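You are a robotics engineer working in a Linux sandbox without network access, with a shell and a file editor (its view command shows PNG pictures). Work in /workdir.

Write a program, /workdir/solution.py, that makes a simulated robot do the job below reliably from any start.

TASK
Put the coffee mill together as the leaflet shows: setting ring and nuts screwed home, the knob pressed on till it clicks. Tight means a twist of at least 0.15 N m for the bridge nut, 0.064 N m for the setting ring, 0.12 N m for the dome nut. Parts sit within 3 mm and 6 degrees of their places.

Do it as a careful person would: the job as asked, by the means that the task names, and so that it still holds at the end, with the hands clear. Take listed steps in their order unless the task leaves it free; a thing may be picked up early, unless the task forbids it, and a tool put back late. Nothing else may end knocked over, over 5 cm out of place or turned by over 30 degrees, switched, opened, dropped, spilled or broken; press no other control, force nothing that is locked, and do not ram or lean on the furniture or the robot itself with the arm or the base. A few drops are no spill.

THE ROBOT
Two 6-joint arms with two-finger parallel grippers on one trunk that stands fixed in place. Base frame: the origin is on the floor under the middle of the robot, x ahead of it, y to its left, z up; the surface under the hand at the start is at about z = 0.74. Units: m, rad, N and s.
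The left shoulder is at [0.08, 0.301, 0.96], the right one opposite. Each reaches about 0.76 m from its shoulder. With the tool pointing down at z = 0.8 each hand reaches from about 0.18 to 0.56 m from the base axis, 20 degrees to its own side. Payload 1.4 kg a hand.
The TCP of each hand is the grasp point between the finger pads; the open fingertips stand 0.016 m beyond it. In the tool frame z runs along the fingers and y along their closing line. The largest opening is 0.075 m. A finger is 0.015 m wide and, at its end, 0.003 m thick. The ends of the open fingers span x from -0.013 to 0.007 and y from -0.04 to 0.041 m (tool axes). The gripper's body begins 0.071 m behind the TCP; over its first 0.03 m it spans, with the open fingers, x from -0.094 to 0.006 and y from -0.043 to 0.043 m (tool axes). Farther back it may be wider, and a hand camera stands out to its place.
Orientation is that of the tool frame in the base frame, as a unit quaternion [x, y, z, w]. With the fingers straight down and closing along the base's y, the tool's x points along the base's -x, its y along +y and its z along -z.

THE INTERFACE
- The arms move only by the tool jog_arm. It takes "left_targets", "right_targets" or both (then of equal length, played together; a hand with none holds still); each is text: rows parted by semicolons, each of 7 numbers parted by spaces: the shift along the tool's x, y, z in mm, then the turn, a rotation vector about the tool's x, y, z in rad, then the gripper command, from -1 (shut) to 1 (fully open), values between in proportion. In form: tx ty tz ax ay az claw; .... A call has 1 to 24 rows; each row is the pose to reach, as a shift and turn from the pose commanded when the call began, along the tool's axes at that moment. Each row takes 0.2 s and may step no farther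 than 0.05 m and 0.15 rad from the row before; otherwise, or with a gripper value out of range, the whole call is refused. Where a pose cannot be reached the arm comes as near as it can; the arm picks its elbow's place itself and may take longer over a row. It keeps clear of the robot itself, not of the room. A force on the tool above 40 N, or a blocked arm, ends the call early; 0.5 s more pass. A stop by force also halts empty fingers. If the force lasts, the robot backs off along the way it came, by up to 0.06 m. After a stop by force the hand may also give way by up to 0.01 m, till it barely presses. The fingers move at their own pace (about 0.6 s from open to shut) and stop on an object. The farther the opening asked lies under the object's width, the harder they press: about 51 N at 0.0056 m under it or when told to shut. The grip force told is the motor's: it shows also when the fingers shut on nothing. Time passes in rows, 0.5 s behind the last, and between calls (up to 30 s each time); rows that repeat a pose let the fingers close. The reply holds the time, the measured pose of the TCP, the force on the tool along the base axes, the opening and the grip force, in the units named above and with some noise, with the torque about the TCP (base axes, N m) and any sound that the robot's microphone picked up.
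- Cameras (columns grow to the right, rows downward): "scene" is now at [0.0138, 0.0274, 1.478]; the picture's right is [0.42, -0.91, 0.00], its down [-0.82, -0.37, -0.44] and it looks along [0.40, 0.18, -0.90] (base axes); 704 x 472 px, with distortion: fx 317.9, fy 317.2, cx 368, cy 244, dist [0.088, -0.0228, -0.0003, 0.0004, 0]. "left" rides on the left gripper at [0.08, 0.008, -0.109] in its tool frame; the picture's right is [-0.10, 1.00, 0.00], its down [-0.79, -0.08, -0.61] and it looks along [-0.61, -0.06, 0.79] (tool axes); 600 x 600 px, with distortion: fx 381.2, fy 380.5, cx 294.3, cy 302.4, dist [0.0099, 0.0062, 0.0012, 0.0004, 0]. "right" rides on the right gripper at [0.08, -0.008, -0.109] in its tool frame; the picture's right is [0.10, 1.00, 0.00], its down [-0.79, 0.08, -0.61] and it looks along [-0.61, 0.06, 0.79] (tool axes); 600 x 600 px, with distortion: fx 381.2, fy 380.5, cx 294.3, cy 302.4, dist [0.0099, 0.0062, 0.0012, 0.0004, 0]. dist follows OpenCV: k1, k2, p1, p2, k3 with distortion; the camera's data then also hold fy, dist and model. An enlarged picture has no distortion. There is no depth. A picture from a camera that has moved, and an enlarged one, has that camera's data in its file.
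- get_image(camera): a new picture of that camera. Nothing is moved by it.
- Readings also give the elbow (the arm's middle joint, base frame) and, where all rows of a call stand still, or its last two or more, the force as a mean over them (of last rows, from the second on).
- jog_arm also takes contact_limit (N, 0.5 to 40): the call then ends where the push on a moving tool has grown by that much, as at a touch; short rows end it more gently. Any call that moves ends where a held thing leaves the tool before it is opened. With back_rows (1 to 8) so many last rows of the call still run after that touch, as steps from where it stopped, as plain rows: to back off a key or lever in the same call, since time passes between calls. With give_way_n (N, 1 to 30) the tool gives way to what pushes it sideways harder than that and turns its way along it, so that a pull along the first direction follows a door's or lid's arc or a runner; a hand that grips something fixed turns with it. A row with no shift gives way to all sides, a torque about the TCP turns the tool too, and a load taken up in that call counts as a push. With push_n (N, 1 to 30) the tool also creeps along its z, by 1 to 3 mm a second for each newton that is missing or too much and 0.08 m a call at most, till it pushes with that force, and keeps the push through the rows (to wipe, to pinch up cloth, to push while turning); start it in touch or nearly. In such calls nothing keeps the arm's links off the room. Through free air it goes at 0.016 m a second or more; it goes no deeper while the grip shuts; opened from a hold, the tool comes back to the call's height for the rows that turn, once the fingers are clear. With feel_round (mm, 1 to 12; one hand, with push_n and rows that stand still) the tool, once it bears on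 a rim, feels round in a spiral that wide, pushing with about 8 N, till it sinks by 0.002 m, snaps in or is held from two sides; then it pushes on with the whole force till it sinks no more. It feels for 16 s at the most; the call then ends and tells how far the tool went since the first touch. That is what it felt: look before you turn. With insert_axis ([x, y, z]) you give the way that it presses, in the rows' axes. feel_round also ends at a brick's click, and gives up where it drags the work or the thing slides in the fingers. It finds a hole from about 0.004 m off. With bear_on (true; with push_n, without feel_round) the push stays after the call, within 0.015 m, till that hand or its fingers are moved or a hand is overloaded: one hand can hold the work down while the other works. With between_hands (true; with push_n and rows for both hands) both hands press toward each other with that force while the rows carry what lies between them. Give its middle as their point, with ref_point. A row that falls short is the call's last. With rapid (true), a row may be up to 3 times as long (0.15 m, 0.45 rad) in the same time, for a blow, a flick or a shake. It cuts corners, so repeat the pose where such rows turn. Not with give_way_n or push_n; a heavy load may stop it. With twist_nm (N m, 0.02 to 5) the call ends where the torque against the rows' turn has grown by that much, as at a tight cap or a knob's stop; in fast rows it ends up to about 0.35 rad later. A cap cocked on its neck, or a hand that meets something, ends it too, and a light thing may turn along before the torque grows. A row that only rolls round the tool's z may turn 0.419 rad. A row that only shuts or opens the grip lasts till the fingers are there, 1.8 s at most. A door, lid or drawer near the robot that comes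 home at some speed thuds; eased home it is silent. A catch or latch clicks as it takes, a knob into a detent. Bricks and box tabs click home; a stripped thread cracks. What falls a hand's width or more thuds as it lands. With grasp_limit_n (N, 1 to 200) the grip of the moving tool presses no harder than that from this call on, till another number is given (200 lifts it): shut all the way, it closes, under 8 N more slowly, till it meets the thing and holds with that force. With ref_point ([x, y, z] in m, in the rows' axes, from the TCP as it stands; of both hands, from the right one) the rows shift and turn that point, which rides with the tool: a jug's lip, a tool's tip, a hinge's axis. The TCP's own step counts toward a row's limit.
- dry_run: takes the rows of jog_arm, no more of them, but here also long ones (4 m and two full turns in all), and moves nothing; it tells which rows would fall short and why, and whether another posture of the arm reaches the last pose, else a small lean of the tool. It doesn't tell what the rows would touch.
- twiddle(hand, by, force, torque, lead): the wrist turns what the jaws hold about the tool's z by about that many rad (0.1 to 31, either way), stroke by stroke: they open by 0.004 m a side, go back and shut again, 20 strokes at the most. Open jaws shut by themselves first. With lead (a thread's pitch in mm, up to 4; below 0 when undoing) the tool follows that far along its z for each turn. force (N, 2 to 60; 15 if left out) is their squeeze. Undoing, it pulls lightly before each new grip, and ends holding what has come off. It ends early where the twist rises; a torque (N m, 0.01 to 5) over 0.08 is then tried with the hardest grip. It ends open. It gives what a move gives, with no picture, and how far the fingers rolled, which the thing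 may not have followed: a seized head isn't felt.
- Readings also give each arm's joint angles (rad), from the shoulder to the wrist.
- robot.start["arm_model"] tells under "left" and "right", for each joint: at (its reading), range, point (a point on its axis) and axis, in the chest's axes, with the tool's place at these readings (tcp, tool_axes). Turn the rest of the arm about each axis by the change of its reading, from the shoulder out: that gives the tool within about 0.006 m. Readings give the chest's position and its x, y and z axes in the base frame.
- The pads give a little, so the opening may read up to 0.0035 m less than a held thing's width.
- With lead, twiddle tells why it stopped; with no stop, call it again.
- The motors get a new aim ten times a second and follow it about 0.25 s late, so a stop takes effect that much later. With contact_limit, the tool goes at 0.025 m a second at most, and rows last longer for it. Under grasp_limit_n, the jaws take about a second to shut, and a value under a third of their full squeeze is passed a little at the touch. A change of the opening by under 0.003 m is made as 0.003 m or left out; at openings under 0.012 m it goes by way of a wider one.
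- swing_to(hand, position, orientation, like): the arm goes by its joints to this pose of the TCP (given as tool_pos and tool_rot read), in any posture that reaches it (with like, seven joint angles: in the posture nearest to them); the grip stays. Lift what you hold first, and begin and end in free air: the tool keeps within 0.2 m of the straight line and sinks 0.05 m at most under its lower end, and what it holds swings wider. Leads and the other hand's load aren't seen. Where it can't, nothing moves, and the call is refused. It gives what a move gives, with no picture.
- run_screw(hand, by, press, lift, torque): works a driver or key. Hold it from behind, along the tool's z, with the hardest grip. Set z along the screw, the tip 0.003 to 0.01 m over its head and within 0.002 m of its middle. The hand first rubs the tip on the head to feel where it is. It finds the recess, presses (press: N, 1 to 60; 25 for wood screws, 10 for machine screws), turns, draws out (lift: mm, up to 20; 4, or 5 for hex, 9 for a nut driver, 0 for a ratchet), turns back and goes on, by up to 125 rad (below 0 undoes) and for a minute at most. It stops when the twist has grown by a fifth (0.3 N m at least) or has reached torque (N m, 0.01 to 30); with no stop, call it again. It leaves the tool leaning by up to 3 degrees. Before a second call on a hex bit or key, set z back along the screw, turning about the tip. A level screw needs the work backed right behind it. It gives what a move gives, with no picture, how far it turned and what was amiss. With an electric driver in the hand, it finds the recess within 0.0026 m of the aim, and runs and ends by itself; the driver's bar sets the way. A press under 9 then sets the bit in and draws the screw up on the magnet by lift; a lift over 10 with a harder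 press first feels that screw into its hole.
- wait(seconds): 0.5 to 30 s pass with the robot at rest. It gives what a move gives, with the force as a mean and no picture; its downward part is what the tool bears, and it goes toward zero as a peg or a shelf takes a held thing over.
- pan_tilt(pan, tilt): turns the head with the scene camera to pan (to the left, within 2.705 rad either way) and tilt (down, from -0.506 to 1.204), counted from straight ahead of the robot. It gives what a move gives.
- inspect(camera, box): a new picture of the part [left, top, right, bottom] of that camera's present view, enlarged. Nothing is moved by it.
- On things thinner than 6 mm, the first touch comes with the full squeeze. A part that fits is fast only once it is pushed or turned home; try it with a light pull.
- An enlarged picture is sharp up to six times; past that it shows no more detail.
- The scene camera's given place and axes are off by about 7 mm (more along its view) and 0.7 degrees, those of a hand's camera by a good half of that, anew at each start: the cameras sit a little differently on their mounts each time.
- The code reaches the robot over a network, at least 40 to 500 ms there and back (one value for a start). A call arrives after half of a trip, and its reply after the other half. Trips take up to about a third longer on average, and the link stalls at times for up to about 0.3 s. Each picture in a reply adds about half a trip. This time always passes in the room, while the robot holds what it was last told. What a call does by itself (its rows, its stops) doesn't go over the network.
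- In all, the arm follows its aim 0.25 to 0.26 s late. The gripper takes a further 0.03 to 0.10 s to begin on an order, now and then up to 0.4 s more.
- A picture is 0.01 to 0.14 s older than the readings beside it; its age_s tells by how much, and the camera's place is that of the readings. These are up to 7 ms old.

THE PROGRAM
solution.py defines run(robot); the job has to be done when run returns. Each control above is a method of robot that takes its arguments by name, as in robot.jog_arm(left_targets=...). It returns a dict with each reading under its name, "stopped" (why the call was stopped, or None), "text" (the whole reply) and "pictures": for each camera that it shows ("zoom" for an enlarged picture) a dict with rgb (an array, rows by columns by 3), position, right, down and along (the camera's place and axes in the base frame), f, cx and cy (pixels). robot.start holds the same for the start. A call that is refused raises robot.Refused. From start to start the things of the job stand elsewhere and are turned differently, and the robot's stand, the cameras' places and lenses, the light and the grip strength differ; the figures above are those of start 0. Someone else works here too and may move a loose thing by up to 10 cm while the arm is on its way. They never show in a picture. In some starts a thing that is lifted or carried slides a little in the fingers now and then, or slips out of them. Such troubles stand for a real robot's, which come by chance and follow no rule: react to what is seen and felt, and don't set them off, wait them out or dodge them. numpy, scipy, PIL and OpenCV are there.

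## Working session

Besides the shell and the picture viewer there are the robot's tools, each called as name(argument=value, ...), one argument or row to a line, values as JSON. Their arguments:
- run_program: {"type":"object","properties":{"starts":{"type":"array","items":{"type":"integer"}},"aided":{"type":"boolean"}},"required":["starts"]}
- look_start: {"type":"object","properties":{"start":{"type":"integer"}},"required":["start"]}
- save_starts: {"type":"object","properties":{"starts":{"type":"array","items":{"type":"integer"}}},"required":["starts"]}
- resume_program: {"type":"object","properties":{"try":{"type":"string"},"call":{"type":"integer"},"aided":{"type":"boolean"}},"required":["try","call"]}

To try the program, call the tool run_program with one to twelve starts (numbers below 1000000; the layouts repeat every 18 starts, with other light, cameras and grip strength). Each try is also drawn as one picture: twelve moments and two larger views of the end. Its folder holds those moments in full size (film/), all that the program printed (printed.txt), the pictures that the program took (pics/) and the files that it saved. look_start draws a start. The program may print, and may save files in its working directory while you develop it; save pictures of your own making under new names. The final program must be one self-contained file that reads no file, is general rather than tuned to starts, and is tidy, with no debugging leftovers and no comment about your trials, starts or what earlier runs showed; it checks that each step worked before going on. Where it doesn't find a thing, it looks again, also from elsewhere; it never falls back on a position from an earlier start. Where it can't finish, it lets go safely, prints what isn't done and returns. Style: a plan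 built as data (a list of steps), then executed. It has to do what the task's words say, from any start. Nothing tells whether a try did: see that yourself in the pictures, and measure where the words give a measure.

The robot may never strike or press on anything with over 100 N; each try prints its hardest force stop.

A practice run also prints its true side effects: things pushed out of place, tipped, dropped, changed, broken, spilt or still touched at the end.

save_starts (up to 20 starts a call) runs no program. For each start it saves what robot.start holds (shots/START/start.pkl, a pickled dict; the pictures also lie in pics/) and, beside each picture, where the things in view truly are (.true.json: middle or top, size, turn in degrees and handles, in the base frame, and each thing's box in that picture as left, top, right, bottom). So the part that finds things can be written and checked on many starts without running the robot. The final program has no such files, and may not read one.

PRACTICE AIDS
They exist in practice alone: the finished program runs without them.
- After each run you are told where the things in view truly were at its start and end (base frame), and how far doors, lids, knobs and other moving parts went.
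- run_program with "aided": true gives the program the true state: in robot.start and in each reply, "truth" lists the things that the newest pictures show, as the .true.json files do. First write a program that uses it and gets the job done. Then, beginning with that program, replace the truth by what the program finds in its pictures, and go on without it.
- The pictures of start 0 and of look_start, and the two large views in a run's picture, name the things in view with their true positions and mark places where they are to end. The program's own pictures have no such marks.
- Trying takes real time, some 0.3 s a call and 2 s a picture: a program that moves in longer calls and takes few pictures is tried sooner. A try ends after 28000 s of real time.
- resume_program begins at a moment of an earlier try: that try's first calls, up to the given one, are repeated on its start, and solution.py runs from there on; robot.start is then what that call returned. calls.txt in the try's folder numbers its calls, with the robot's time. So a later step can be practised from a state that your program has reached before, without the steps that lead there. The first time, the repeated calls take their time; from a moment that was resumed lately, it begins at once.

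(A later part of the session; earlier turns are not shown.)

```bash
cd /workdir && cat src/60_arm.py src/62_world.py src/65_rig.py
```

```text
# ---------------------------------------------------------------- an arm as it really stands

# How far a joint's command must run ahead of it before it moves (rad), how hard it then pulls (N m / rad),
# and how far it moves the tool (m / rad).
STICKING = np.array([3.8, 13.0, 7.5, 4.5, 6.3, 6.8]) * 1e-3
STIFFNESS = np.array([80.0, 80.0, 80.0, 10.0, 10.0, 10.0])
LEVERS = np.array([0.4, 0.4, 0.35, 0.25, 0.17, 0.08])
DRIFT = spread([0.7 * MM] * 3, [0.003] * 3)


class Arm:
    """The readings of one arm, and its true pose as learnt from pictures.

    The joints are off by a constant, by their give under weight and by their play; what is left over drifts."""

    def __init__(self, hand, start, belief):
        self.hand, self.belief = hand, belief
        self.q = joint_angles(hand, start['arm_model'][hand]['at'])
        self.aim = forward(hand, self.q)
        self.lead = np.zeros(6)
        self.opening = self.asked = WIDEST
        self.load = self.grip = None
        self.mount = inv(self.aim) @ camera_pose(start['pictures'][hand])
        belief.put(hand + ' foot', shift(*foot(hand)), spread([3 * MM] * 3, [0.01] * 3))
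        belief.put(hand + ' joints', np.r_[np.zeros(6), 1, 0.5, 4, 4, np.full(3, 3), np.full(6, -1.2)] * 1e-3,
                   spread([0.015] * 3, [0.035] * 3, 0.003, 0.003, 0.01, 0.01, [0.005] * 3, [0.0015] * 6))
        belief.put(hand + ' tool', pose(), spread([1.5 * MM] * 3, [0.008] * 3))
        belief.put(hand + ' drift', np.zeros(6), DRIFT)
        belief.put(hand + ' camera', self.mount, spread([3.5 * MM] * 3, [0.006] * 3))

    def read(self, T):
        """Take note of a reading of the tool's pose."""
        q = inverse(self.hand, T)
        moved = norm((q - self.q) * LEVERS)
        if moved > 0.4 * MM:
            keep = np.exp(-moved / 0.12 - 0.1)
            self.belief.blur(self.hand + ' drift', DRIFT * (1 - keep ** 2), keep)
        self.q, self.lead = q, inverse(self.hand, self.aim) - q - self.sag(q)

    def sag(self, q):
        """How much farther the joints must be told to go to bear the load."""
        if not self.load:
            return np.zeros(6)
        mass, middle = MASSES.get(self.load.kind, (0.02, (0, 0, 0)))
        lever = forward(self.hand, q)[:3, :3] @ apply(self.load.local, np.array(middle) * MM)
        return jacobian(self.hand, q).T @ np.r_[UP, np.cross(lever, UP)] * mass * 9.81 / STIFFNESS

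    def frame(self, q=None):
        """Where the tool truly is at these readings."""
        hand, belief = self.hand, self.belief
        q = self.q if q is None else q
        weight = weight_torques(hand, q)
        errors = np.c_[np.eye(6), np.diag(weight)[:, 1:5], np.diag(np.tanh(weight / 0.15))[:, 3:],
                       np.diag(np.clip(self.lead / STICKING * 1.3, -1, 1))]
        q = q + errors @ belief.values[hand + ' joints']
        base = belief.follow(belief.fixed(pose()), hand + ' foot')
        frame = base @ (shift(*-foot(hand)) @ forward(hand, q))
        frame.J[:, belief.slots[hand + ' joints']] += jacobian(hand, q) @ errors
        frame = belief.follow(frame, hand + ' tool')
        frame.J[:, belief.slots[hand + ' drift']] += np.eye(6)
        return Frame(nudged(frame.T, belief.values[hand + ' drift']), frame.J)

    @property
    def T(self):
        return self.frame().T

    def camera(self):
        return self.belief.follow(self.frame(), self.hand + ' camera')

    def solve(self, T):
        """The readings at which the tool truly is at T."""
        q = inverse(self.hand, T)
        for _ in range(3):
            q = inverse(self.hand, nudged(forward(self.hand, q), gap(self.frame(q).T, T)))
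        return q

    def solids(self, q=None, opening=None):
        """The hand and the links as they stand, or as they would at other readings."""
        q = self.q if q is None else q
        T, (_, points, _) = self.frame(q).T, skeleton(self.hand, q)
        links = [(shape, pose(swing(UP, unit(b - a)), a)) for (_, shape), a, b in zip(LINKS, points[1:], points[2:])]
        return [(fingers_shape(opening or self.opening), T), (PALM, T), (SHELL, T), *links]

    def skin(self, q=None, opening=None):
        return np.vstack([apply(T, np.vstack([shape.skin[0], shape.corners])) for shape, T in self.solids(q, opening)])
# ---------------------------------------------------------------- the things on the table

TABLE, BOARD = 0.74, 0.01


class Body:
    """A thing whose pose is kept within its parent: the room (None), the arm that holds it, or the case."""

    def __init__(self, name, kind, belief):
        self.name, self.kind, self.belief = name, kind, belief
        self.shape = SHAPES[kind]
        self.cloud = self.shape.cloud()
        if kind in BOARDS:
            self.cloud = self.cloud[self.cloud[:, 2] > BOARD]
        self.parent, self.known = None, False

    def frame(self):
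        return self.belief.follow(self.parent.frame() if self.parent else self.belief.fixed(pose()), self.name)

    @property
    def T(self):
        return self.frame().T

    @property
    def local(self):
        return self.belief.values[self.name]

    def put(self, T, doubt, parent=None):
        self.belief.put(self.name, T, doubt)
        self.parent, self.known = parent, True

    def hand_to(self, parent):
        frame = self.frame()
        self.belief.replace(self.name, frame.seen_from(parent.frame()) if parent else frame)
        self.parent = parent

    def respin(self, by):
        """Count the turn of a round body from elsewhere."""
        self.belief.values[self.name] = self.local @ turn(z=by)

    def sink(self, by):
        self.belief.values[self.name] = shift(z=-by) @ self.local

    def unsettle(self, shifts, turns, about=None):
        """It may have moved by about this much (m, rad) along its parent's axes, turning about a point of its own."""
        arm = np.eye(6)
        arm[:3, 3:] = skew(self.local[:3, :3] @ (self.shape.centre if about is None else about))
        self.belief.blur(self.name, arm @ spread(np.broadcast_to(shifts, 3), np.broadcast_to(turns, 3)) @ arm.T)

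    def level_at(self, height, deviation=0.2 * MM):
        """It is known to stand upright at this height within its parent."""
        frame = self.belief.follow(self.belief.fixed(pose()), self.name)
        self.belief.observe(frame.J[2:5], np.r_[height - frame.T[2, 3], rotvec(swing(frame.T[:3, 2], UP))[:2]],
                            (deviation, 0.004, 0.004))


BOARDS = ('left board', 'right board')


class World:
    """The arms, the things and the room between them."""

    def __init__(self, start):
        self.belief = Belief()
        self.arms = {hand: Arm(hand, start, self.belief) for hand in SIDES}
        self.bodies = {name: Body(name, name.rstrip(' 12'), self.belief) for name in NAMES}
        self.belief.put('scene camera', pose(), spread(5 * MM, 5 * MM, 9 * MM, [0.01] * 3))

    def __getitem__(self, name):
        return self.bodies[name]

    def known(self, *apart):
        return [body for body in self.bodies.values() if body.known and body not in apart]

    def floor(self, points, margin=0.002):
        """Height of the table or board under the points; a board counts from margin outside its edges."""
        height = np.full(points.shape[:-1], TABLE)
        for board in (self[name] for name in BOARDS if self[name].known):
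            within = np.abs(apply(inv(board.local), points)[..., :2]) < board.shape.high[:2] + margin
            height[within.all(-1)] = TABLE + BOARD
        return height

    def obstacles(self, arm, *apart, arms=True):
        """Points on all that an arm must keep clear of, other than the table and the boards' tops."""
        clouds = [apply(body.T, body.cloud) for body in self.known(arm.load, *apart)]
        clouds += [other.skin() for other in self.arms.values() if arms and other is not arm]
        edges = [np.linspace((PLATE.high[0], -0.45, z), (PLATE.high[0], 0.45, z), 60) for z in (0.81, 0.85, 0.893)]
        return np.vstack(clouds + edges)

    def headroom(self, tools, opening):
        """How far the fingers and the housings are above the table, for one tool pose or many."""
        rooms = []
        for corners in hand_corners(opening):
            points = corners @ np.swapaxes(tools[..., :3, :3], -1, -2) + tools[..., None, :3, 3]
            room = np.minimum(points[..., 2] - self.floor(points), box_distance(points, PLATE.low, PLATE.high) - 0.005)
            rooms.append(room.min(-1))
        return rooms

    def clearance(self, hand, T, opening, obstacles, floor=True):
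        """The least gap around the fingers, and around the rest of the arm, with the tool at T."""
        fingers, rest = self.headroom(T, opening)
        fingers = fingers if floor else 1.0
        near = apply(inv(T), obstacles[((obstacles - apply(T, (0, 0, -0.09))) ** 2).sum(1) < 0.19 ** 2])
        fingers = finger_distance(near[near[:, 2] > -0.1], opening).min(initial=fingers)
        near = near[near[:, 2] < -0.03]
        rest = min(box_distance(near, *box).min(initial=rest) for box in HOUSINGS)
        joints = skeleton(hand, inverse(hand, T))[1]
        for (radius, _), a, b in zip(LINKS[1:], joints[2:], joints[3:]):
            tall = obstacles[obstacles[:, 2] > min(a[2], b[2]) - 0.08] - a
            along = np.clip(tall @ (b - a) / norm(b - a) ** 2, 0, 1)
            rest = min(np.linalg.norm(tall - np.outer(along, b - a), axis=1).min(initial=1), b[2] - TABLE - BOARD,
                       rest + radius) - radius
        return fingers, rest

    def load_clearance(self, shape, T, obstacles):
        corners = apply(T, shape.corners)
        near = obstacles[((obstacles - apply(T, shape.centre)) ** 2).sum(1) < (shape.radius + 0.05) ** 2]
        return box_distance(apply(inv(T), near), shape.low, shape.high).min(initial=(corners[:, 2] - self.floor(corners)).min())
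# ---------------------------------------------------------------- driving the robot

class Trouble(Exception):
    """A step has not gone as it should."""


class Rig:
    """The robot's controls, with the joints' friction made up for."""

    def __init__(self, robot, world):
        self.robot, self.world = robot, world
        self.reply = robot.start
        self.heard = ''

    def call(self, control, **arguments):
        try:
            reply = getattr(self.robot, control)(**arguments)
        except self.robot.Refused as refusal:
            raise Trouble(f'{control} was refused: {refusal}') from refusal
        self.reply = reply
        self.heard += str(reply.get('heard', ''))
        self.take_readings()
        return reply

    def clicked(self):
        return 'snap' in self.heard or 'click' in self.heard

    def take_readings(self):
        for hand, arm in self.world.arms.items():
            told = forward(hand, joint_angles(hand, self.reply[hand + '_joint angles']))
            arm.read(pose(told[:3, :3], self.reply[hand + '_tool_pos']))
            arm.opening = self.reply[hand + '_width']

    def anchor(self, arm):
        """Rows count from the robot's own aim, which it does not tell. Set that aim to where the arm stands."""
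        aim = forward(arm.hand, arm.q + arm.sag(arm.q))
        with contextlib.suppress(Trouble):
            self.call('swing_to', hand=arm.hand, position=aim[:3, 3].tolist(), like=self.reply[arm.hand + '_joint angles'],
                      orientation=Rotation.from_matrix(aim[:3, :3]).as_quat().tolist())
            arm.aim = aim
            self.take_readings()

    def command(self, arm, aims, **options):
        """Play these commanded joint angles, a row each. Tells whether all were played."""
        rows = [arm.aim]
        for q in aims:
            aim = forward(arm.hand, q + arm.sag(q))
            step = gap(rows[-1], aim)
            count = int(max(norm(step[:3]) / 0.048, norm(step[3:]) / 0.146) / (3 if options.get('rapid') else 1)) + 1
            rows += [nudged(aim, step * ((k + 1) / count - 1)) for k in range(count)]
        for first in range(1, len(rows), 24):
            chunk = rows[first:first + 24]
            steps = [inv(arm.aim) @ T for T in chunk]
            text = ';'.join(' '.join(f'{v:.5f}' for v in (*step[:3, 3] / MM, *rotvec(step[:3, :3]), arm.asked / WIDEST * 2 - 1))
                            for step in steps)
            reply = self.call('jog_arm', **{arm.hand + '_targets': text}, **options)
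            whole = not reply['stopped'] and not any('out of reach' in key for key in reply)
            arm.aim = chunk[-1] if whole else forward(arm.hand, arm.q + arm.sag(arm.q))
            self.take_readings()
            if not whole:
                return False
        return True

    def follow(self, arm, path, pace=1.0, **options):
        """Move the joints through a path of readings, easing in and out."""
        path = np.vstack([arm.q, path])
        lengths = np.maximum(np.linalg.norm(np.diff(path, axis=0) * LEVERS, axis=1) / 0.035,
                             np.abs(np.diff(path, axis=0)).max(1) / 0.125) / pace
        along = np.r_[0, np.cumsum(lengths + 1e-9)]
        count = int(np.ceil(along[-1] + 1.5 * min(along[-1], 1.5)))
        speeds = np.minimum(np.minimum(np.arange(count), np.arange(count)[::-1]) + 1, 3)
        marks = np.cumsum(speeds) / speeds.sum() * along[-1]
        rows = np.array([np.interp(marks, along, joint) for joint in path.T]).T
        aims, lead, last = [], np.clip(arm.lead, -STICKING / 2, STICKING / 2), arm.q
        for q in rows:
            moves = np.abs(q - last) > 0.0018
            lead = np.where(moves, np.sign(q - last) * STICKING, lead)
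            last = np.where(moves, q, last)
            aims.append(last + lead)
        return self.command(arm, aims, **options)

    def nudge(self, arm, change):
        """Turn the joints by a little, first taking up their friction."""
        way = np.sign(change) * (np.abs(change) > 0.001)
        lead = np.where(way, way * np.maximum(way * arm.lead, 0.7 * STICKING) + 0.8 * change,
                        np.clip(arm.lead, -STICKING / 2, STICKING / 2))
        return self.command(arm, [arm.q + lead])

    def settle(self, arm, goal, point=pose(), tolerances=(0.55 * MM, 0.55 * MM, 1.3 * MM, 0.017, 0.017, 0.025)):
        """Bring a frame that rides with the tool to the goal. The wrist does the finest part of it."""
        weights = 1 / np.array(tolerances)
        for _ in range(7):
            T = arm.T
            miss = gap(T @ point, goal) * weights
            if np.abs(miss).max() < 1:
                return True
            J = jacobian(arm.hand, arm.q)
            J[:3] -= skew((T @ point - T)[:3, 3]) @ J[3:]
            J = J * weights[:, None]
            for reluctance in ((60, 1e4, 1e4, 30, 30, 30), (20, 20, 20, 10, 10, 10)):
                change = np.linalg.solve(J.T @ J + spread(reluctance), J.T @ miss)
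                if np.abs(miss - J @ change).max() < 0.75:
                    break
            self.nudge(arm, change)
        return False

    def glide(self, arm, *goals, pace=0.6, **options):
        """Move the tool in straight lines."""
        path, T = [], arm.T
        for goal in goals:
            step = gap(T, goal)
            count = int(max(norm(step[:3]) / 0.012, norm(step[3:]) / 0.1)) + 1
            path += [arm.solve(nudged(T, step * (k + 1) / count)) for k in range(count)]
            T = goal
        return self.follow(arm, np.clip(path, *LIMITS.T), pace, **options)

    def press(self, arm, force, rest=None, rows=3):
        """Lean on what the tool touches with this force (N), from where it stands or from the readings rest."""
        rest = arm.q if rest is None else rest
        torques = jacobian(arm.hand, rest)[:3].T @ force
        aim, last = rest + torques / STIFFNESS + STICKING * np.tanh(torques / STIFFNESS / STICKING), arm.q + arm.lead
        return self.command(arm, np.linspace(last, aim, rows + 1)[1:])

    def relax(self, arm):
        """Stop leaning on anything."""
        self.command(arm, np.linspace(arm.q + arm.lead, arm.q, 3)[1:])

    def grip(self, arm, opening, squeeze=200, relaxed=False):
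        """Set the fingers' opening, or shut them with that force."""
        if relaxed:
            self.relax(arm)
        arm.asked = min(opening, WIDEST)
        self.command(arm, [arm.q + arm.lead], grasp_limit_n=squeeze)

    def travel(self, arm, q, opening=None):
        """Go to these readings by a free way: straight if that is clear, else over the top."""
        world, hand = self.world, arm.hand
        self.anchor(arm)
        obstacles = world.obstacles(arm)
        error = inv(forward(hand, arm.q)) @ arm.T, inv(forward(hand, q)) @ arm.frame(q).T
        wide = max(arm.opening, opening or 0)

        def room(q, share):
            T = forward(hand, q) @ nudged(error[0], gap(*error) * share)
            gaps = world.clearance(hand, T, wide, obstacles)
            return min(*gaps, world.load_clearance(arm.load.shape, T @ arm.load.local, obstacles) if arm.load else 1)

        def shortfall(path):
            steps = [np.linspace(a, b, int(np.abs((b - a) * LEVERS).sum() / 0.015) + 2)[1:] for a, b in zip(path, path[1:])]
            steps = np.vstack(steps)
            ends = np.minimum(*(np.abs((steps - end) * LEVERS).sum(1) * 0.2 + least
                                for end, least in zip((path[0], path[-1]), at_ends)))
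            worst = 0.0
            for k in np.argsort(np.abs(np.arange(len(steps)) - len(steps) / 2)):
                worst = max(worst, min(0.025, ends[k]) - room(steps[k], k / len(steps)))
                if worst >= best[0]:
                    break
            return worst

        at_ends = room(arm.q, 0) - 0.002, room(q, 1) - 0.002
        best = (0.02, None)
        for path in self.ways(hand, arm.q, q):
            best = min(best, (shortfall(path), path), key=lambda item: item[0])
            if best[0] <= 0:
                break
        if best[0] > 0.012:
            raise Trouble(f'no free way for the {hand} arm')
        arm.asked = arm.asked if opening is None else min(opening, WIDEST)
        if not self.follow(arm, best[1][1:], 0.8 if arm.load else 1.1):
            raise Trouble(f'the {hand} arm was stopped on its way')

    @staticmethod
    def ways(hand, start, end):
        """Paths between two sets of joint angles, from the most direct to the most cautious."""
        def raised(q, height, inward):
            T = forward(hand, q)
            out = unit((T[:3, 3] - foot(hand)) * (1, 1, 0))
            T[:3, 3] += UP * max(height - T[2, 3], 0) - out * inward
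            lifted = inverse(hand, T)
            return np.clip(lifted, LIMITS[:, 0] + 0.06, LIMITS[:, 1] - 0.06)

        yield [start, end]
        for inward in (0.0, 0.07, 0.15):
            for height in (0.84, 0.89, 0.94, 0.99, 1.04):
                up, over = raised(start, height, inward), raised(end, height, inward)
                yield [start, up, over, end]
                yield [start, raised(start, height, 0), up, np.r_[over[0], up[1:]], over, raised(end, height, 0), end]

    def park(self, arm):
        """Fold an arm away to its own side, out of the head's view."""
        q = np.array([-SIDES[arm.hand] * 1.5, -0.1, 1.85, 1.3, 0.0, 0.0])
        if np.abs(q - arm.q).max() > 0.1:
            self.travel(arm, q)
```

```bash
cd /workdir && cat src/70_eyes.py src/75_holds.py src/77_route.py src/80_hands.py
```

```text
# ---------------------------------------------------------------- looking

class Eyes:
    """Takes pictures and lets the belief learn from them."""

    def __init__(self, rig):
        self.rig, self.world, self.belief = rig, rig.world, rig.world.belief
        self.whole = {camera: View(picture) for camera, picture in rig.robot.start['pictures'].items()}

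    def camera(self, view):
        if view.camera == 'scene':
            return self.belief.follow(self.belief.fixed(view.told), 'scene camera')
        return self.world.arms[view.camera].camera()

    def picture(self, camera, points=None, least=150):
        """A new picture, enlarged around the points if any are given."""
        whole, robot = self.whole[camera], self.rig.robot
        whole.camera = camera
        if points is None:
            view = View(robot.get_image(camera=camera)['pictures'][camera])
        else:
            whole.T = self.camera(whole).T
            pixels = np.clip(whole.project(points), 0, whole.size)
            aspect = whole.size / whole.size[0]
            half = min(max((np.ptp(pixels, axis=0) / aspect).max() * 0.55 + 12, least / 2), whole.size[0] / 2) * aspect
            middle = np.clip((pixels.min(0) + pixels.max(0)) / 2, half, whole.size - half)
            view = View(robot.inspect(camera=camera, box=np.r_[middle - half, middle + half].astype(int).tolist())
                        ['pictures']['zoom'])
        view.camera, whole.told = camera, view.told
        if camera != 'scene':
            arm = self.world.arms[camera]
            arm.read(view.told @ inv(arm.mount))
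        view.T = self.camera(view).T
        return view

    def blinds(self, view):
        """The parts of the robot that may hide something in a view."""
        solids = [(PLATE, pose())]
        for hand, arm in self.world.arms.items():
            solids += arm.solids()[:2 if hand == view.camera else None]
        return solids

    def in_the_way(self, view, body, blinds):
        back = inv(view.T)
        return [(shape, back @ T) for shape, T in blinds + [(other.shape, other.T) for other in self.world.known(body)]]

    def fit(self, view, body, blinds):
        frame = body.frame().seen_from(self.camera(view))
        return frame, match(view, body.shape, frame.T, self.belief.doubt(frame), self.in_the_way(view, body, blinds))

    def measure(self, view, body, blinds, least=0.4):
        """Fit a body to a view and learn from it. Returns the fit if it was good."""
        frame, fit = self.fit(view, body, blinds)
        if fit is None or fit.quality < least or fit.surprise > 30:
            return None
        self.belief.learn(frame.J, fit.information, fit.pull)
        view.T = self.camera(view).T
        return fit

    def follow_slide(self, view, body, pinch):
        """Allow for a slide in the fingers if the picture is explained clearly better by one."""
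        blinds, before = self.blinds(view), self.belief.P.copy()
        merits = []
        for shifts, turns in ((0, 0), ((2.5 * MM, 0.3 * MM, 2.5 * MM), (0.02, 0.1, 0.02))):
            body.unsettle(shifts, turns, pinch)
            fit = self.fit(view, body, blinds)[1]
            merits.append(fit.merit() if fit else -1)
        if merits[1] < merits[0] + 0.06:
            self.belief.P = before

    def take_in(self, view, apart=()):
        """Learn from all known things that show in a view. Returns the good fits by body."""
        blinds, shown = self.blinds(view), []
        for body in self.world.known(self.world['leaflet'], *apart):
            pixels = view.project(apply(body.T, body.shape.skin[0]))
            pixels = pixels[view.within(pixels)]
            if len(pixels) > (8 if body.kind in BOARDS else 60):
                shown.append((body.kind in BOARDS, -np.ptp(pixels, axis=0).sum() * len(pixels), body.name))
        fits = {self.world[name]: self.measure(view, self.world[name], blinds) for _, _, name in sorted(shown)}
        return {body: fit for body, fit in fits.items() if fit}

    def look(self, arm, *bodies):
        """Look at these bodies with a hand's camera. Returns the good fits by body."""
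        points = np.vstack([apply(body.T, body.shape.corners) for body in bodies]) if bodies else None
        return self.take_in(self.picture(arm.hand, points, 200))

    def find_fingers(self, arm):
        """Learn from the fingers' outline how the hand's camera really sits."""
        tips = [(x, y, z) for x in (-0.02, 0.007) for y in (-arm.opening / 2, arm.opening / 2) for z in (-0.02, TIP)]
        view = self.picture(arm.hand, apply(arm.T, tips), 230)
        frame = arm.frame().seen_from(arm.camera())
        fit = match(view, fingers_shape(arm.opening), frame.T, self.belief.doubt(frame), [(PALM, frame.T @ shift(z=0.012))])
        if fit and fit.quality > 0.25:
            self.belief.learn(frame.J, fit.information, fit.pull)
# ---------------------------------------------------------------- ways to hold a thing

DOWN = pose(np.diag([-1.0, 1.0, -1.0]))


class Grip:
    """A way to pinch a body. The fingers close along the y axis of place and reach depth (mm) beyond it."""

    def __init__(self, body, place, width, depth, pitch, cost):
        self.place, self.width = place, width * MM
        self.tool = place @ turn(y=pitch) @ DOWN @ shift(z=depth * MM - TIP)
        self.opening = min(self.width + 0.014, WIDEST)
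        points = apply(inv(self.tool), body.cloud)
        self.back = min(TIP - points[:, 2].min() + 0.022, 0.065)
        self.room = min(finger_distance(points, self.opening).min(), *(box_distance(points, *box).min() / 3 for box in HOUSINGS))
        self.cost = cost + 2 * short_of(self.room, 0.005)


def short_of(value, enough):
    return np.maximum(1 - value / enough, 0) ** 2


def grips_for(body):
    """Grips at each of a body's places, from above and pitched by up to the most. The first depth is the best."""
    grips = [Grip(body, pose(rot(way), np.array(at) * MM), width, depth, pitch, cost + 0.25 * rank)
             for places, width, depths, most, cost in PINCHES[body.kind] for at, way in places
             for rank, depth in enumerate(depths) for pitch in np.radians(np.arange(-180, 180, 10)) if abs(pitch) <= most]
    return [grip for grip in grips if grip.room > 0.001]


def on_axis(*heights):
    return [((0, 0, height), (0, 0, 0)) for height in heights]


def both_ways(*places):
    return [(at, rotvec(rot(way) @ rot((0, 0, half)))) for at, way in places for half in (0, np.pi)]


# Where each thing is pinched: places (point and turn), width and depths in mm, the most pitch, and a cost.
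PINCHES = {
    'case': [(both_ways(*(((0, y, 68), (0, 0, 0)) for y in (-40, 40))), 43.8, (4,), 0.8, 0)],
    'drawer': [(both_ways(((0, -37.6, 37), (0, 0, 0))), 7.2, (10,), 0.9, 0)],
    'ring burr': [(on_axis(14.5), 43.8, (3.5,), 4, 0), (on_axis(12), 43.8, (5,), 4, 0.6)],
    'spindle': [(on_axis(76), 7.8, (14, 4), 4, 0)],
    'funnel': [(both_ways(((0, 37.2, 30), (-0.535, 0, 0))), 3.0, (9,), 0.9, 0)],
    'bridge': [(both_ways(((0, 0, 4), (0, 0, 0))), 31.7, (6, 3), 0.9, 0)],
    'bush': [(on_axis(11), 21.8, (3.5,), 4, 0)],
    'bridge nut': [(on_axis(6.5), 19.2, (4.8, 3), 4, 0)],
    'thrust washer': [(on_axis(1), 28.0, (3.5, 0.8), 0.9, 0)],
    'setting ring': [(on_axis(5), 35.0, (3.5,), 4, 0)],
    'lock washer': [(on_axis(1), 23.8, (3.0, 0.8), 0.9, 0)],
    'crank': [(both_ways(((0, 0, 5.5), (0, 0, 0))), 23.6, (4.0,), 0.9, 0)],
    'dome nut': [(on_axis(7.5), 17.2, (5, 3), 4, 0)],
    'knob': [(on_axis(22), 27.2, (7, 4), 4, 0)],
}


def spun(T, count):
    """The pose turned about its own z in even steps."""
    return np.array([T @ turn(z=2 * np.pi * k / count) for k in range(count)])


def levelled(T):
    """The pose turned about its own z until its y is level."""
    return T @ turn(z=np.arctan2(T[2, 1], T[2, 0])) if abs(T[2, 2]) < 0.9995 else T


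class Station:
    """Where a body is taken up or let go: any of the poses will do. It comes or leaves along way (m).

    The tool may lean from the vertical by so much. Care weighs against a stretched arm, which moves jerkily."""

    def __init__(self, poses, way=UP * 0.03, lean=np.pi, cost=0.0, care=2.0):
        self.poses, self.way, self.lean, self.cost, self.care = np.array(poses), way, lean, cost, care


class Holds:
    """What it costs an arm to hold a body at a station, by pose and grip. Obstacles are heeded only when needed."""

    def __init__(self, world, arm, station, grips, obstacles):
        self.world, self.arm, self.station, self.grips, self.obstacles = world, arm, station, grips, obstacles
        self.tools = station.poses[:, None] @ np.array([grip.tool for grip in grips])
        joints = np.array([inverse(arm.hand, shift(*way) @ self.tools) for way in (0 * UP, station.way)])
        room, elbow = leeway(joints).min(0), joints[..., 2].min(0)
        lean = np.arccos(np.clip(-self.tools[..., 2, 2], -1, 1))
        lowest = (self.tools[..., 2, :3] @ np.vstack(hand_corners(0.0)).T).min(-1) + self.tools[..., 2, 3]
        costs = [grip.cost + station.cost for grip in grips] + 0.8 * lean ** 2 + 2 * short_of(room, 0.25)
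        costs += station.care * short_of(elbow - LIMITS[2, 0], 1.0)
        self.costs = np.where((room > 0.01) & (lean <= station.lean) & (lowest > TABLE), costs, np.inf)
        self.checked = np.zeros(self.costs.shape, bool)

    def check(self, at):
        """Add to one hold what its lack of room costs. The others grow a little less promising."""
        world, arm, T, grip = self.world, self.arm, self.tools[at], self.grips[at[1]]
        self.checked[at] = True
        self.costs[~self.checked] += 0.01
        least = np.array([world.headroom(T, grip.opening)[0], 1, 1, 1])
        for stop in (T, T @ shift(z=-0.3 * grip.back), T @ shift(z=-grip.back), shift(*self.station.way) @ T):
            gaps = world.clearance(arm.hand, stop, grip.opening, self.obstacles, floor=False)
            least[1:] = np.minimum(least[1:], (*gaps, leeway(arm.solve(stop))))
            if (least < (0.0002, 0.0003, 0.006, 0.015)).any():
                self.costs[at] = np.inf
                return
        self.costs[at] += short_of(least, np.array([0.0015, 0.006, 0.03, 0.15])) @ (1, 1.5, 3, 2)

    def best(self):
        """The index of the cheapest hold, or None."""
        while np.isfinite(self.costs.min()):
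            at = np.unravel_index(self.costs.argmin(), self.costs.shape)
            if self.checked[at]:
                return at
            self.check(at)
        return None
# ---------------------------------------------------------------- how a thing gets from here to there

CHANGE_OF_GRIP = 2.5


def free_spots(world, body, count=24):
    """Level places on the table or the boards with room around them, and how much room (m)."""
    boards = np.vstack([apply(world[name].T, world[name].shape.corners)[:, :2] for name in BOARDS])
    hull = cv2.convexHull(boards.astype(np.float32))
    grid = [(x, y) for x in np.arange(0.21, 0.56, 0.015) for y in np.arange(-0.3, 0.5, 0.015)]
    spots = np.array([(*spot, TABLE) for spot in grid if cv2.pointPolygonTest(hull, spot, True) > 0.025])
    ring = level(circle(body.shape.radius + 0.008, 12), 0)
    floors = world.floor(spots[:, None] + ring)
    spots[:, 2] = floors[:, 0]
    spots = spots[np.ptp(floors, axis=1) == 0]
    things = np.vstack([apply(other.T, other.cloud) for other in world.known(body)])
    room = cKDTree(things[:, :2]).query(spots[:, :2])[0] - body.shape.radius
    reach = np.max([np.linalg.norm((spots - foot(hand))[:, :2], axis=1) for hand in SIDES], 0)
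    chosen = []
    for k in np.argsort(np.maximum(reach, 0.42) - 2 * np.minimum(room, 0.05)):
        if room[k] > 0.012 and len(chosen) < count and all(norm(spots[k] - spots[j]) > 0.04 for j in chosen):
            chosen.append(k)
    return spots[chosen], room[chosen]


def stages(world, body):
    """Stations at which a body can be put down to be taken up again in another way."""
    shape, found = body.shape, []
    for spot, room in zip(*free_spots(world, body)):
        cost = 2 * short_of(room, 0.05)
        if not shape.turned:
            found += [Station([T], cost=cost) for T in spun(shift(*spot), 8)]
            continue
        if body.kind != 'spindle':
            found.append(Station(spun(shift(*spot), 24), cost=cost + (3 if 'washer' in body.kind else 0)))
        if body.kind in LYING and (body.kind == 'spindle' or body.T[2, 2] < -0.5):
            found += [Station(spun(T @ lying(body.kind), 2), cost=cost + 0.5) for T in spun(shift(*spot), 8)]
    return found


def route(world, body, goal, hands=tuple(SIDES)):
    """The first leg of the cheapest way to the goal: the arm, its grip, the tool's pose, and where to put the body."""
    grips, arms = grips_for(body), [world.arms[hand] for hand in hands]
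    obstacles = world.obstacles(arms[0], body, arms=False)

    def holds(station):
        return [Holds(world, arm, station, grips, obstacles) for arm in arms]

    def cheapest(stops):
        while True:
            table = np.array([[each.costs.min(0) for each in stop] for stop in stops])
            cost, path = shortest(table)
            unchecked = []
            for stop, (arm, grip) in path:
                each = stops[stop][arm]
                unchecked += [(each, at) for at in [(each.costs[:, grip].argmin(), grip)] if not each.checked[at]]
            if np.isinf(cost) or not unchecked:
                return cost, path
            for each, at in unchecked:
                if not each.checked[at]:
                    each.check(at)

    stops = [holds(Station(spun(levelled(body.T), 24) if body.shape.turned else [body.T])), holds(goal)]
    cost, path = cheapest(stops)
    if cost > CHANGE_OF_GRIP + 1 and body.kind != 'case':
        stops += [holds(stage) for stage in stages(world, body)]
        cost, path = cheapest(stops)
    if np.isinf(cost):
        raise Trouble(f'no way to bring the {body.name} to its place')
    (_, (arm, grip)), (stop, _) = path[:2]
    first = stops[0][arm]
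    return arms[arm], grips[grip], first.tools[first.costs[:, grip].argmin(), grip], stops[stop][arm].station


def shortest(table):
    """The cheapest chain of holds from stop 0 to stop 1, given their costs by stop, arm and grip."""
    flat = table.reshape(len(table), -1)
    held, trails = flat[0], [[(0, k)] for k in range(flat.shape[1])]
    best = np.inf, []
    for _ in range(3 if len(flat) > 2 else 1):
        k = (held + flat[1]).argmin()
        best = min(best, (held[k] + flat[1, k], trails[k] + [(1, k)]), key=lambda item: item[0])
        if len(flat) > 2:
            put = held + flat[2:]
            by = put.argmin(1)
            taken = put.min(1)[:, None] + CHANGE_OF_GRIP + flat[2:]
            held = taken.min(0)
            trails = [trails[by[m]] + [(m + 2, by[m]), (m + 2, k)] for k, m in enumerate(taken.argmin(0))]
    return best[0], [(stop, divmod(k, table.shape[2])) for stop, k in best[1]]
# ---------------------------------------------------------------- taking up and putting down

class Lost(Trouble):
    """A body is not where it was thought to be."""

    def __init__(self, body, how):
        super().__init__(f'the {body.name} {how}')
        self.body = body


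def stood(T, goal, turned):
    """The goal; for a turned body, with the spin that it has at T."""
    return pose(swing(T[:3, 2], goal[:3, 2]) @ T[:3, :3], goal[:3, 3]) if turned else goal


ROUGH = (1.2 * MM, 1.2 * MM, 3 * MM, 0.025, 0.025, 0.025)


class Hands:
    """Moves things about, watching them all the way."""

    def __init__(self, rig, eyes):
        self.rig, self.eyes, self.world, self.belief = rig, eyes, rig.world, rig.world.belief

    def other(self, arm):
        return next(other for other in self.world.arms.values() if other is not arm)

    def take(self, arm, body, grip, tool, squeeze=40):
        """Close the fingers on a body, with the tool at about this pose."""
        rig, eyes = self.rig, self.eyes
        if body.shape.turned:
            body.respin(yaw_of(inv(body.T) @ tool @ inv(grip.tool)))
        rig.park(self.other(arm))
        rig.travel(arm, arm.solve(tool @ shift(z=-grip.back)), grip.opening)
        if body not in eyes.look(arm):
            raise Lost(body, 'is not where it was')
        for back in (grip.back, grip.back - 0.016):
            rig.glide(arm, body.T @ grip.tool @ shift(z=-back))
            eyes.look(arm, body)
        rig.settle(arm, body.T @ grip.tool @ shift(z=-back), tolerances=ROUGH)
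        rig.glide(arm, body.T @ grip.tool @ shift(z=-0.001), pace=0.3)
        eyes.look(arm, body)
        rig.settle(arm, body.T @ grip.tool, tolerances=(1.1 * MM, 1.1 * MM, 0.7 * MM, 0.025, 0.025, 0.025))
        rig.grip(arm, 0.0, squeeze)
        if not -0.0045 < arm.opening - grip.width < 0.003:
            rig.grip(arm, grip.opening)
            rig.glide(arm, arm.T @ shift(z=-grip.back))
            raise Lost(body, 'is not between the fingers')
        body.hand_to(arm)
        arm.load, arm.grip = body, grip
        body.unsettle((0.3 * MM, 1.5 * MM, 0.3 * MM), (0.04, 0.012, 0.04), grip.place[:3, 3])
        self.between_pads(body, grip)
        if body.kind == 'funnel':
            body.unsettle(0.5 * MM, 0.1, grip.place[:3, 3])

    def between_pads(self, body, grip):
        """The pads centre what they hold, and square up its flat or straight sides."""
        place = self.belief.follow(self.belief.fixed(pose()), body.name) @ grip.place
        axes = place.T[:3, {'knob': [], 'bridge': [2], 'crank': [2]}.get(body.kind, [0, 2])].T
        self.belief.observe(np.vstack([place.J[1], np.cross(axes, (0, 1, 0)) @ place.J[3:]]),
                            -np.r_[place.T[1, 3], axes[:, 1]], [0.25 * MM] + [0.015] * len(axes))

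    def watch(self, arm, least=300):
        """Look at what an arm holds and at what is around it. The body may have slid in the fingers, or out."""
        body, eyes = arm.load, self.eyes
        if arm.opening < arm.grip.width * 0.5 - 0.001:
            body.hand_to(None)
            arm.load = None
            raise Lost(body, 'has slipped out of the fingers')
        view = eyes.picture(arm.hand, apply(body.T, body.shape.corners), least)
        eyes.follow_slide(view, body, arm.grip.place[:3, 3])
        return eyes.take_in(view)

    def lift(self, arm, height):
        self.rig.glide(arm, shift(z=height) @ arm.T, pace=0.4)
        arm.load.unsettle(0.2 * MM, 0.015, arm.grip.place[:3, 3])
        self.watch(arm, 200)

    def carry(self, arm, T):
        """Bring the held body to about this pose."""
        try:
            self.rig.travel(arm, arm.solve(T @ inv(arm.load.local)))
        finally:
            self.watch(arm, 600)

    def hold_at(self, arm, station):
        """The best of a station's poses for what an arm holds."""
        body, grip = arm.load, copy.copy(arm.grip)
        grip.tool = inv(body.local)
        holds = Holds(self.world, arm, station, [grip], self.world.obstacles(arm, arms=False))
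        at = holds.best()
        if at is None:
            raise Trouble(f'the {body.name} cannot be put there as it is held')
        return station.poses[at[0]]

    def let_go(self, arm, parent=None, fall=0.0):
        body, grip = arm.load, arm.grip
        body.hand_to(parent)
        arm.load = None
        self.rig.grip(arm, grip.opening)
        body.sink(fall)
        body.unsettle((0.7 * MM, 0.7 * MM, 1.5 * MM), 0.03)
        self.rig.glide(arm, arm.T @ shift(z=-grip.back), pace=0.4)

    def put_down(self, arm, station):
        rig, body = self.rig, arm.load
        goal = self.hold_at(arm, station)
        self.carry(arm, shift(*station.way) @ goal)
        for height, pace in ((0.004, 0.4), (-0.002, 0.15)):
            rig.glide(arm, shift(z=height) @ goal @ inv(body.local), pace=pace)
        self.let_go(arm)
        if goal[2, 2] > 0.99 and body.kind != 'crank':
            body.level_at(goal[2, 3])
        self.eyes.look(arm, body)

    def fetch(self, body, station):
        """Get hold of a body in a way that will do at the station, changing hands or grips if need be."""
        for _ in range(5):
            arm, grip, tool, stop = route(self.world, body, station)
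            self.take(arm, body, grip, tool)
            self.lift(arm, 0.025)
            if stop is station:
                return arm
            self.put_down(arm, stop)
        raise Trouble(f'no good hold on the {body.name}')
```

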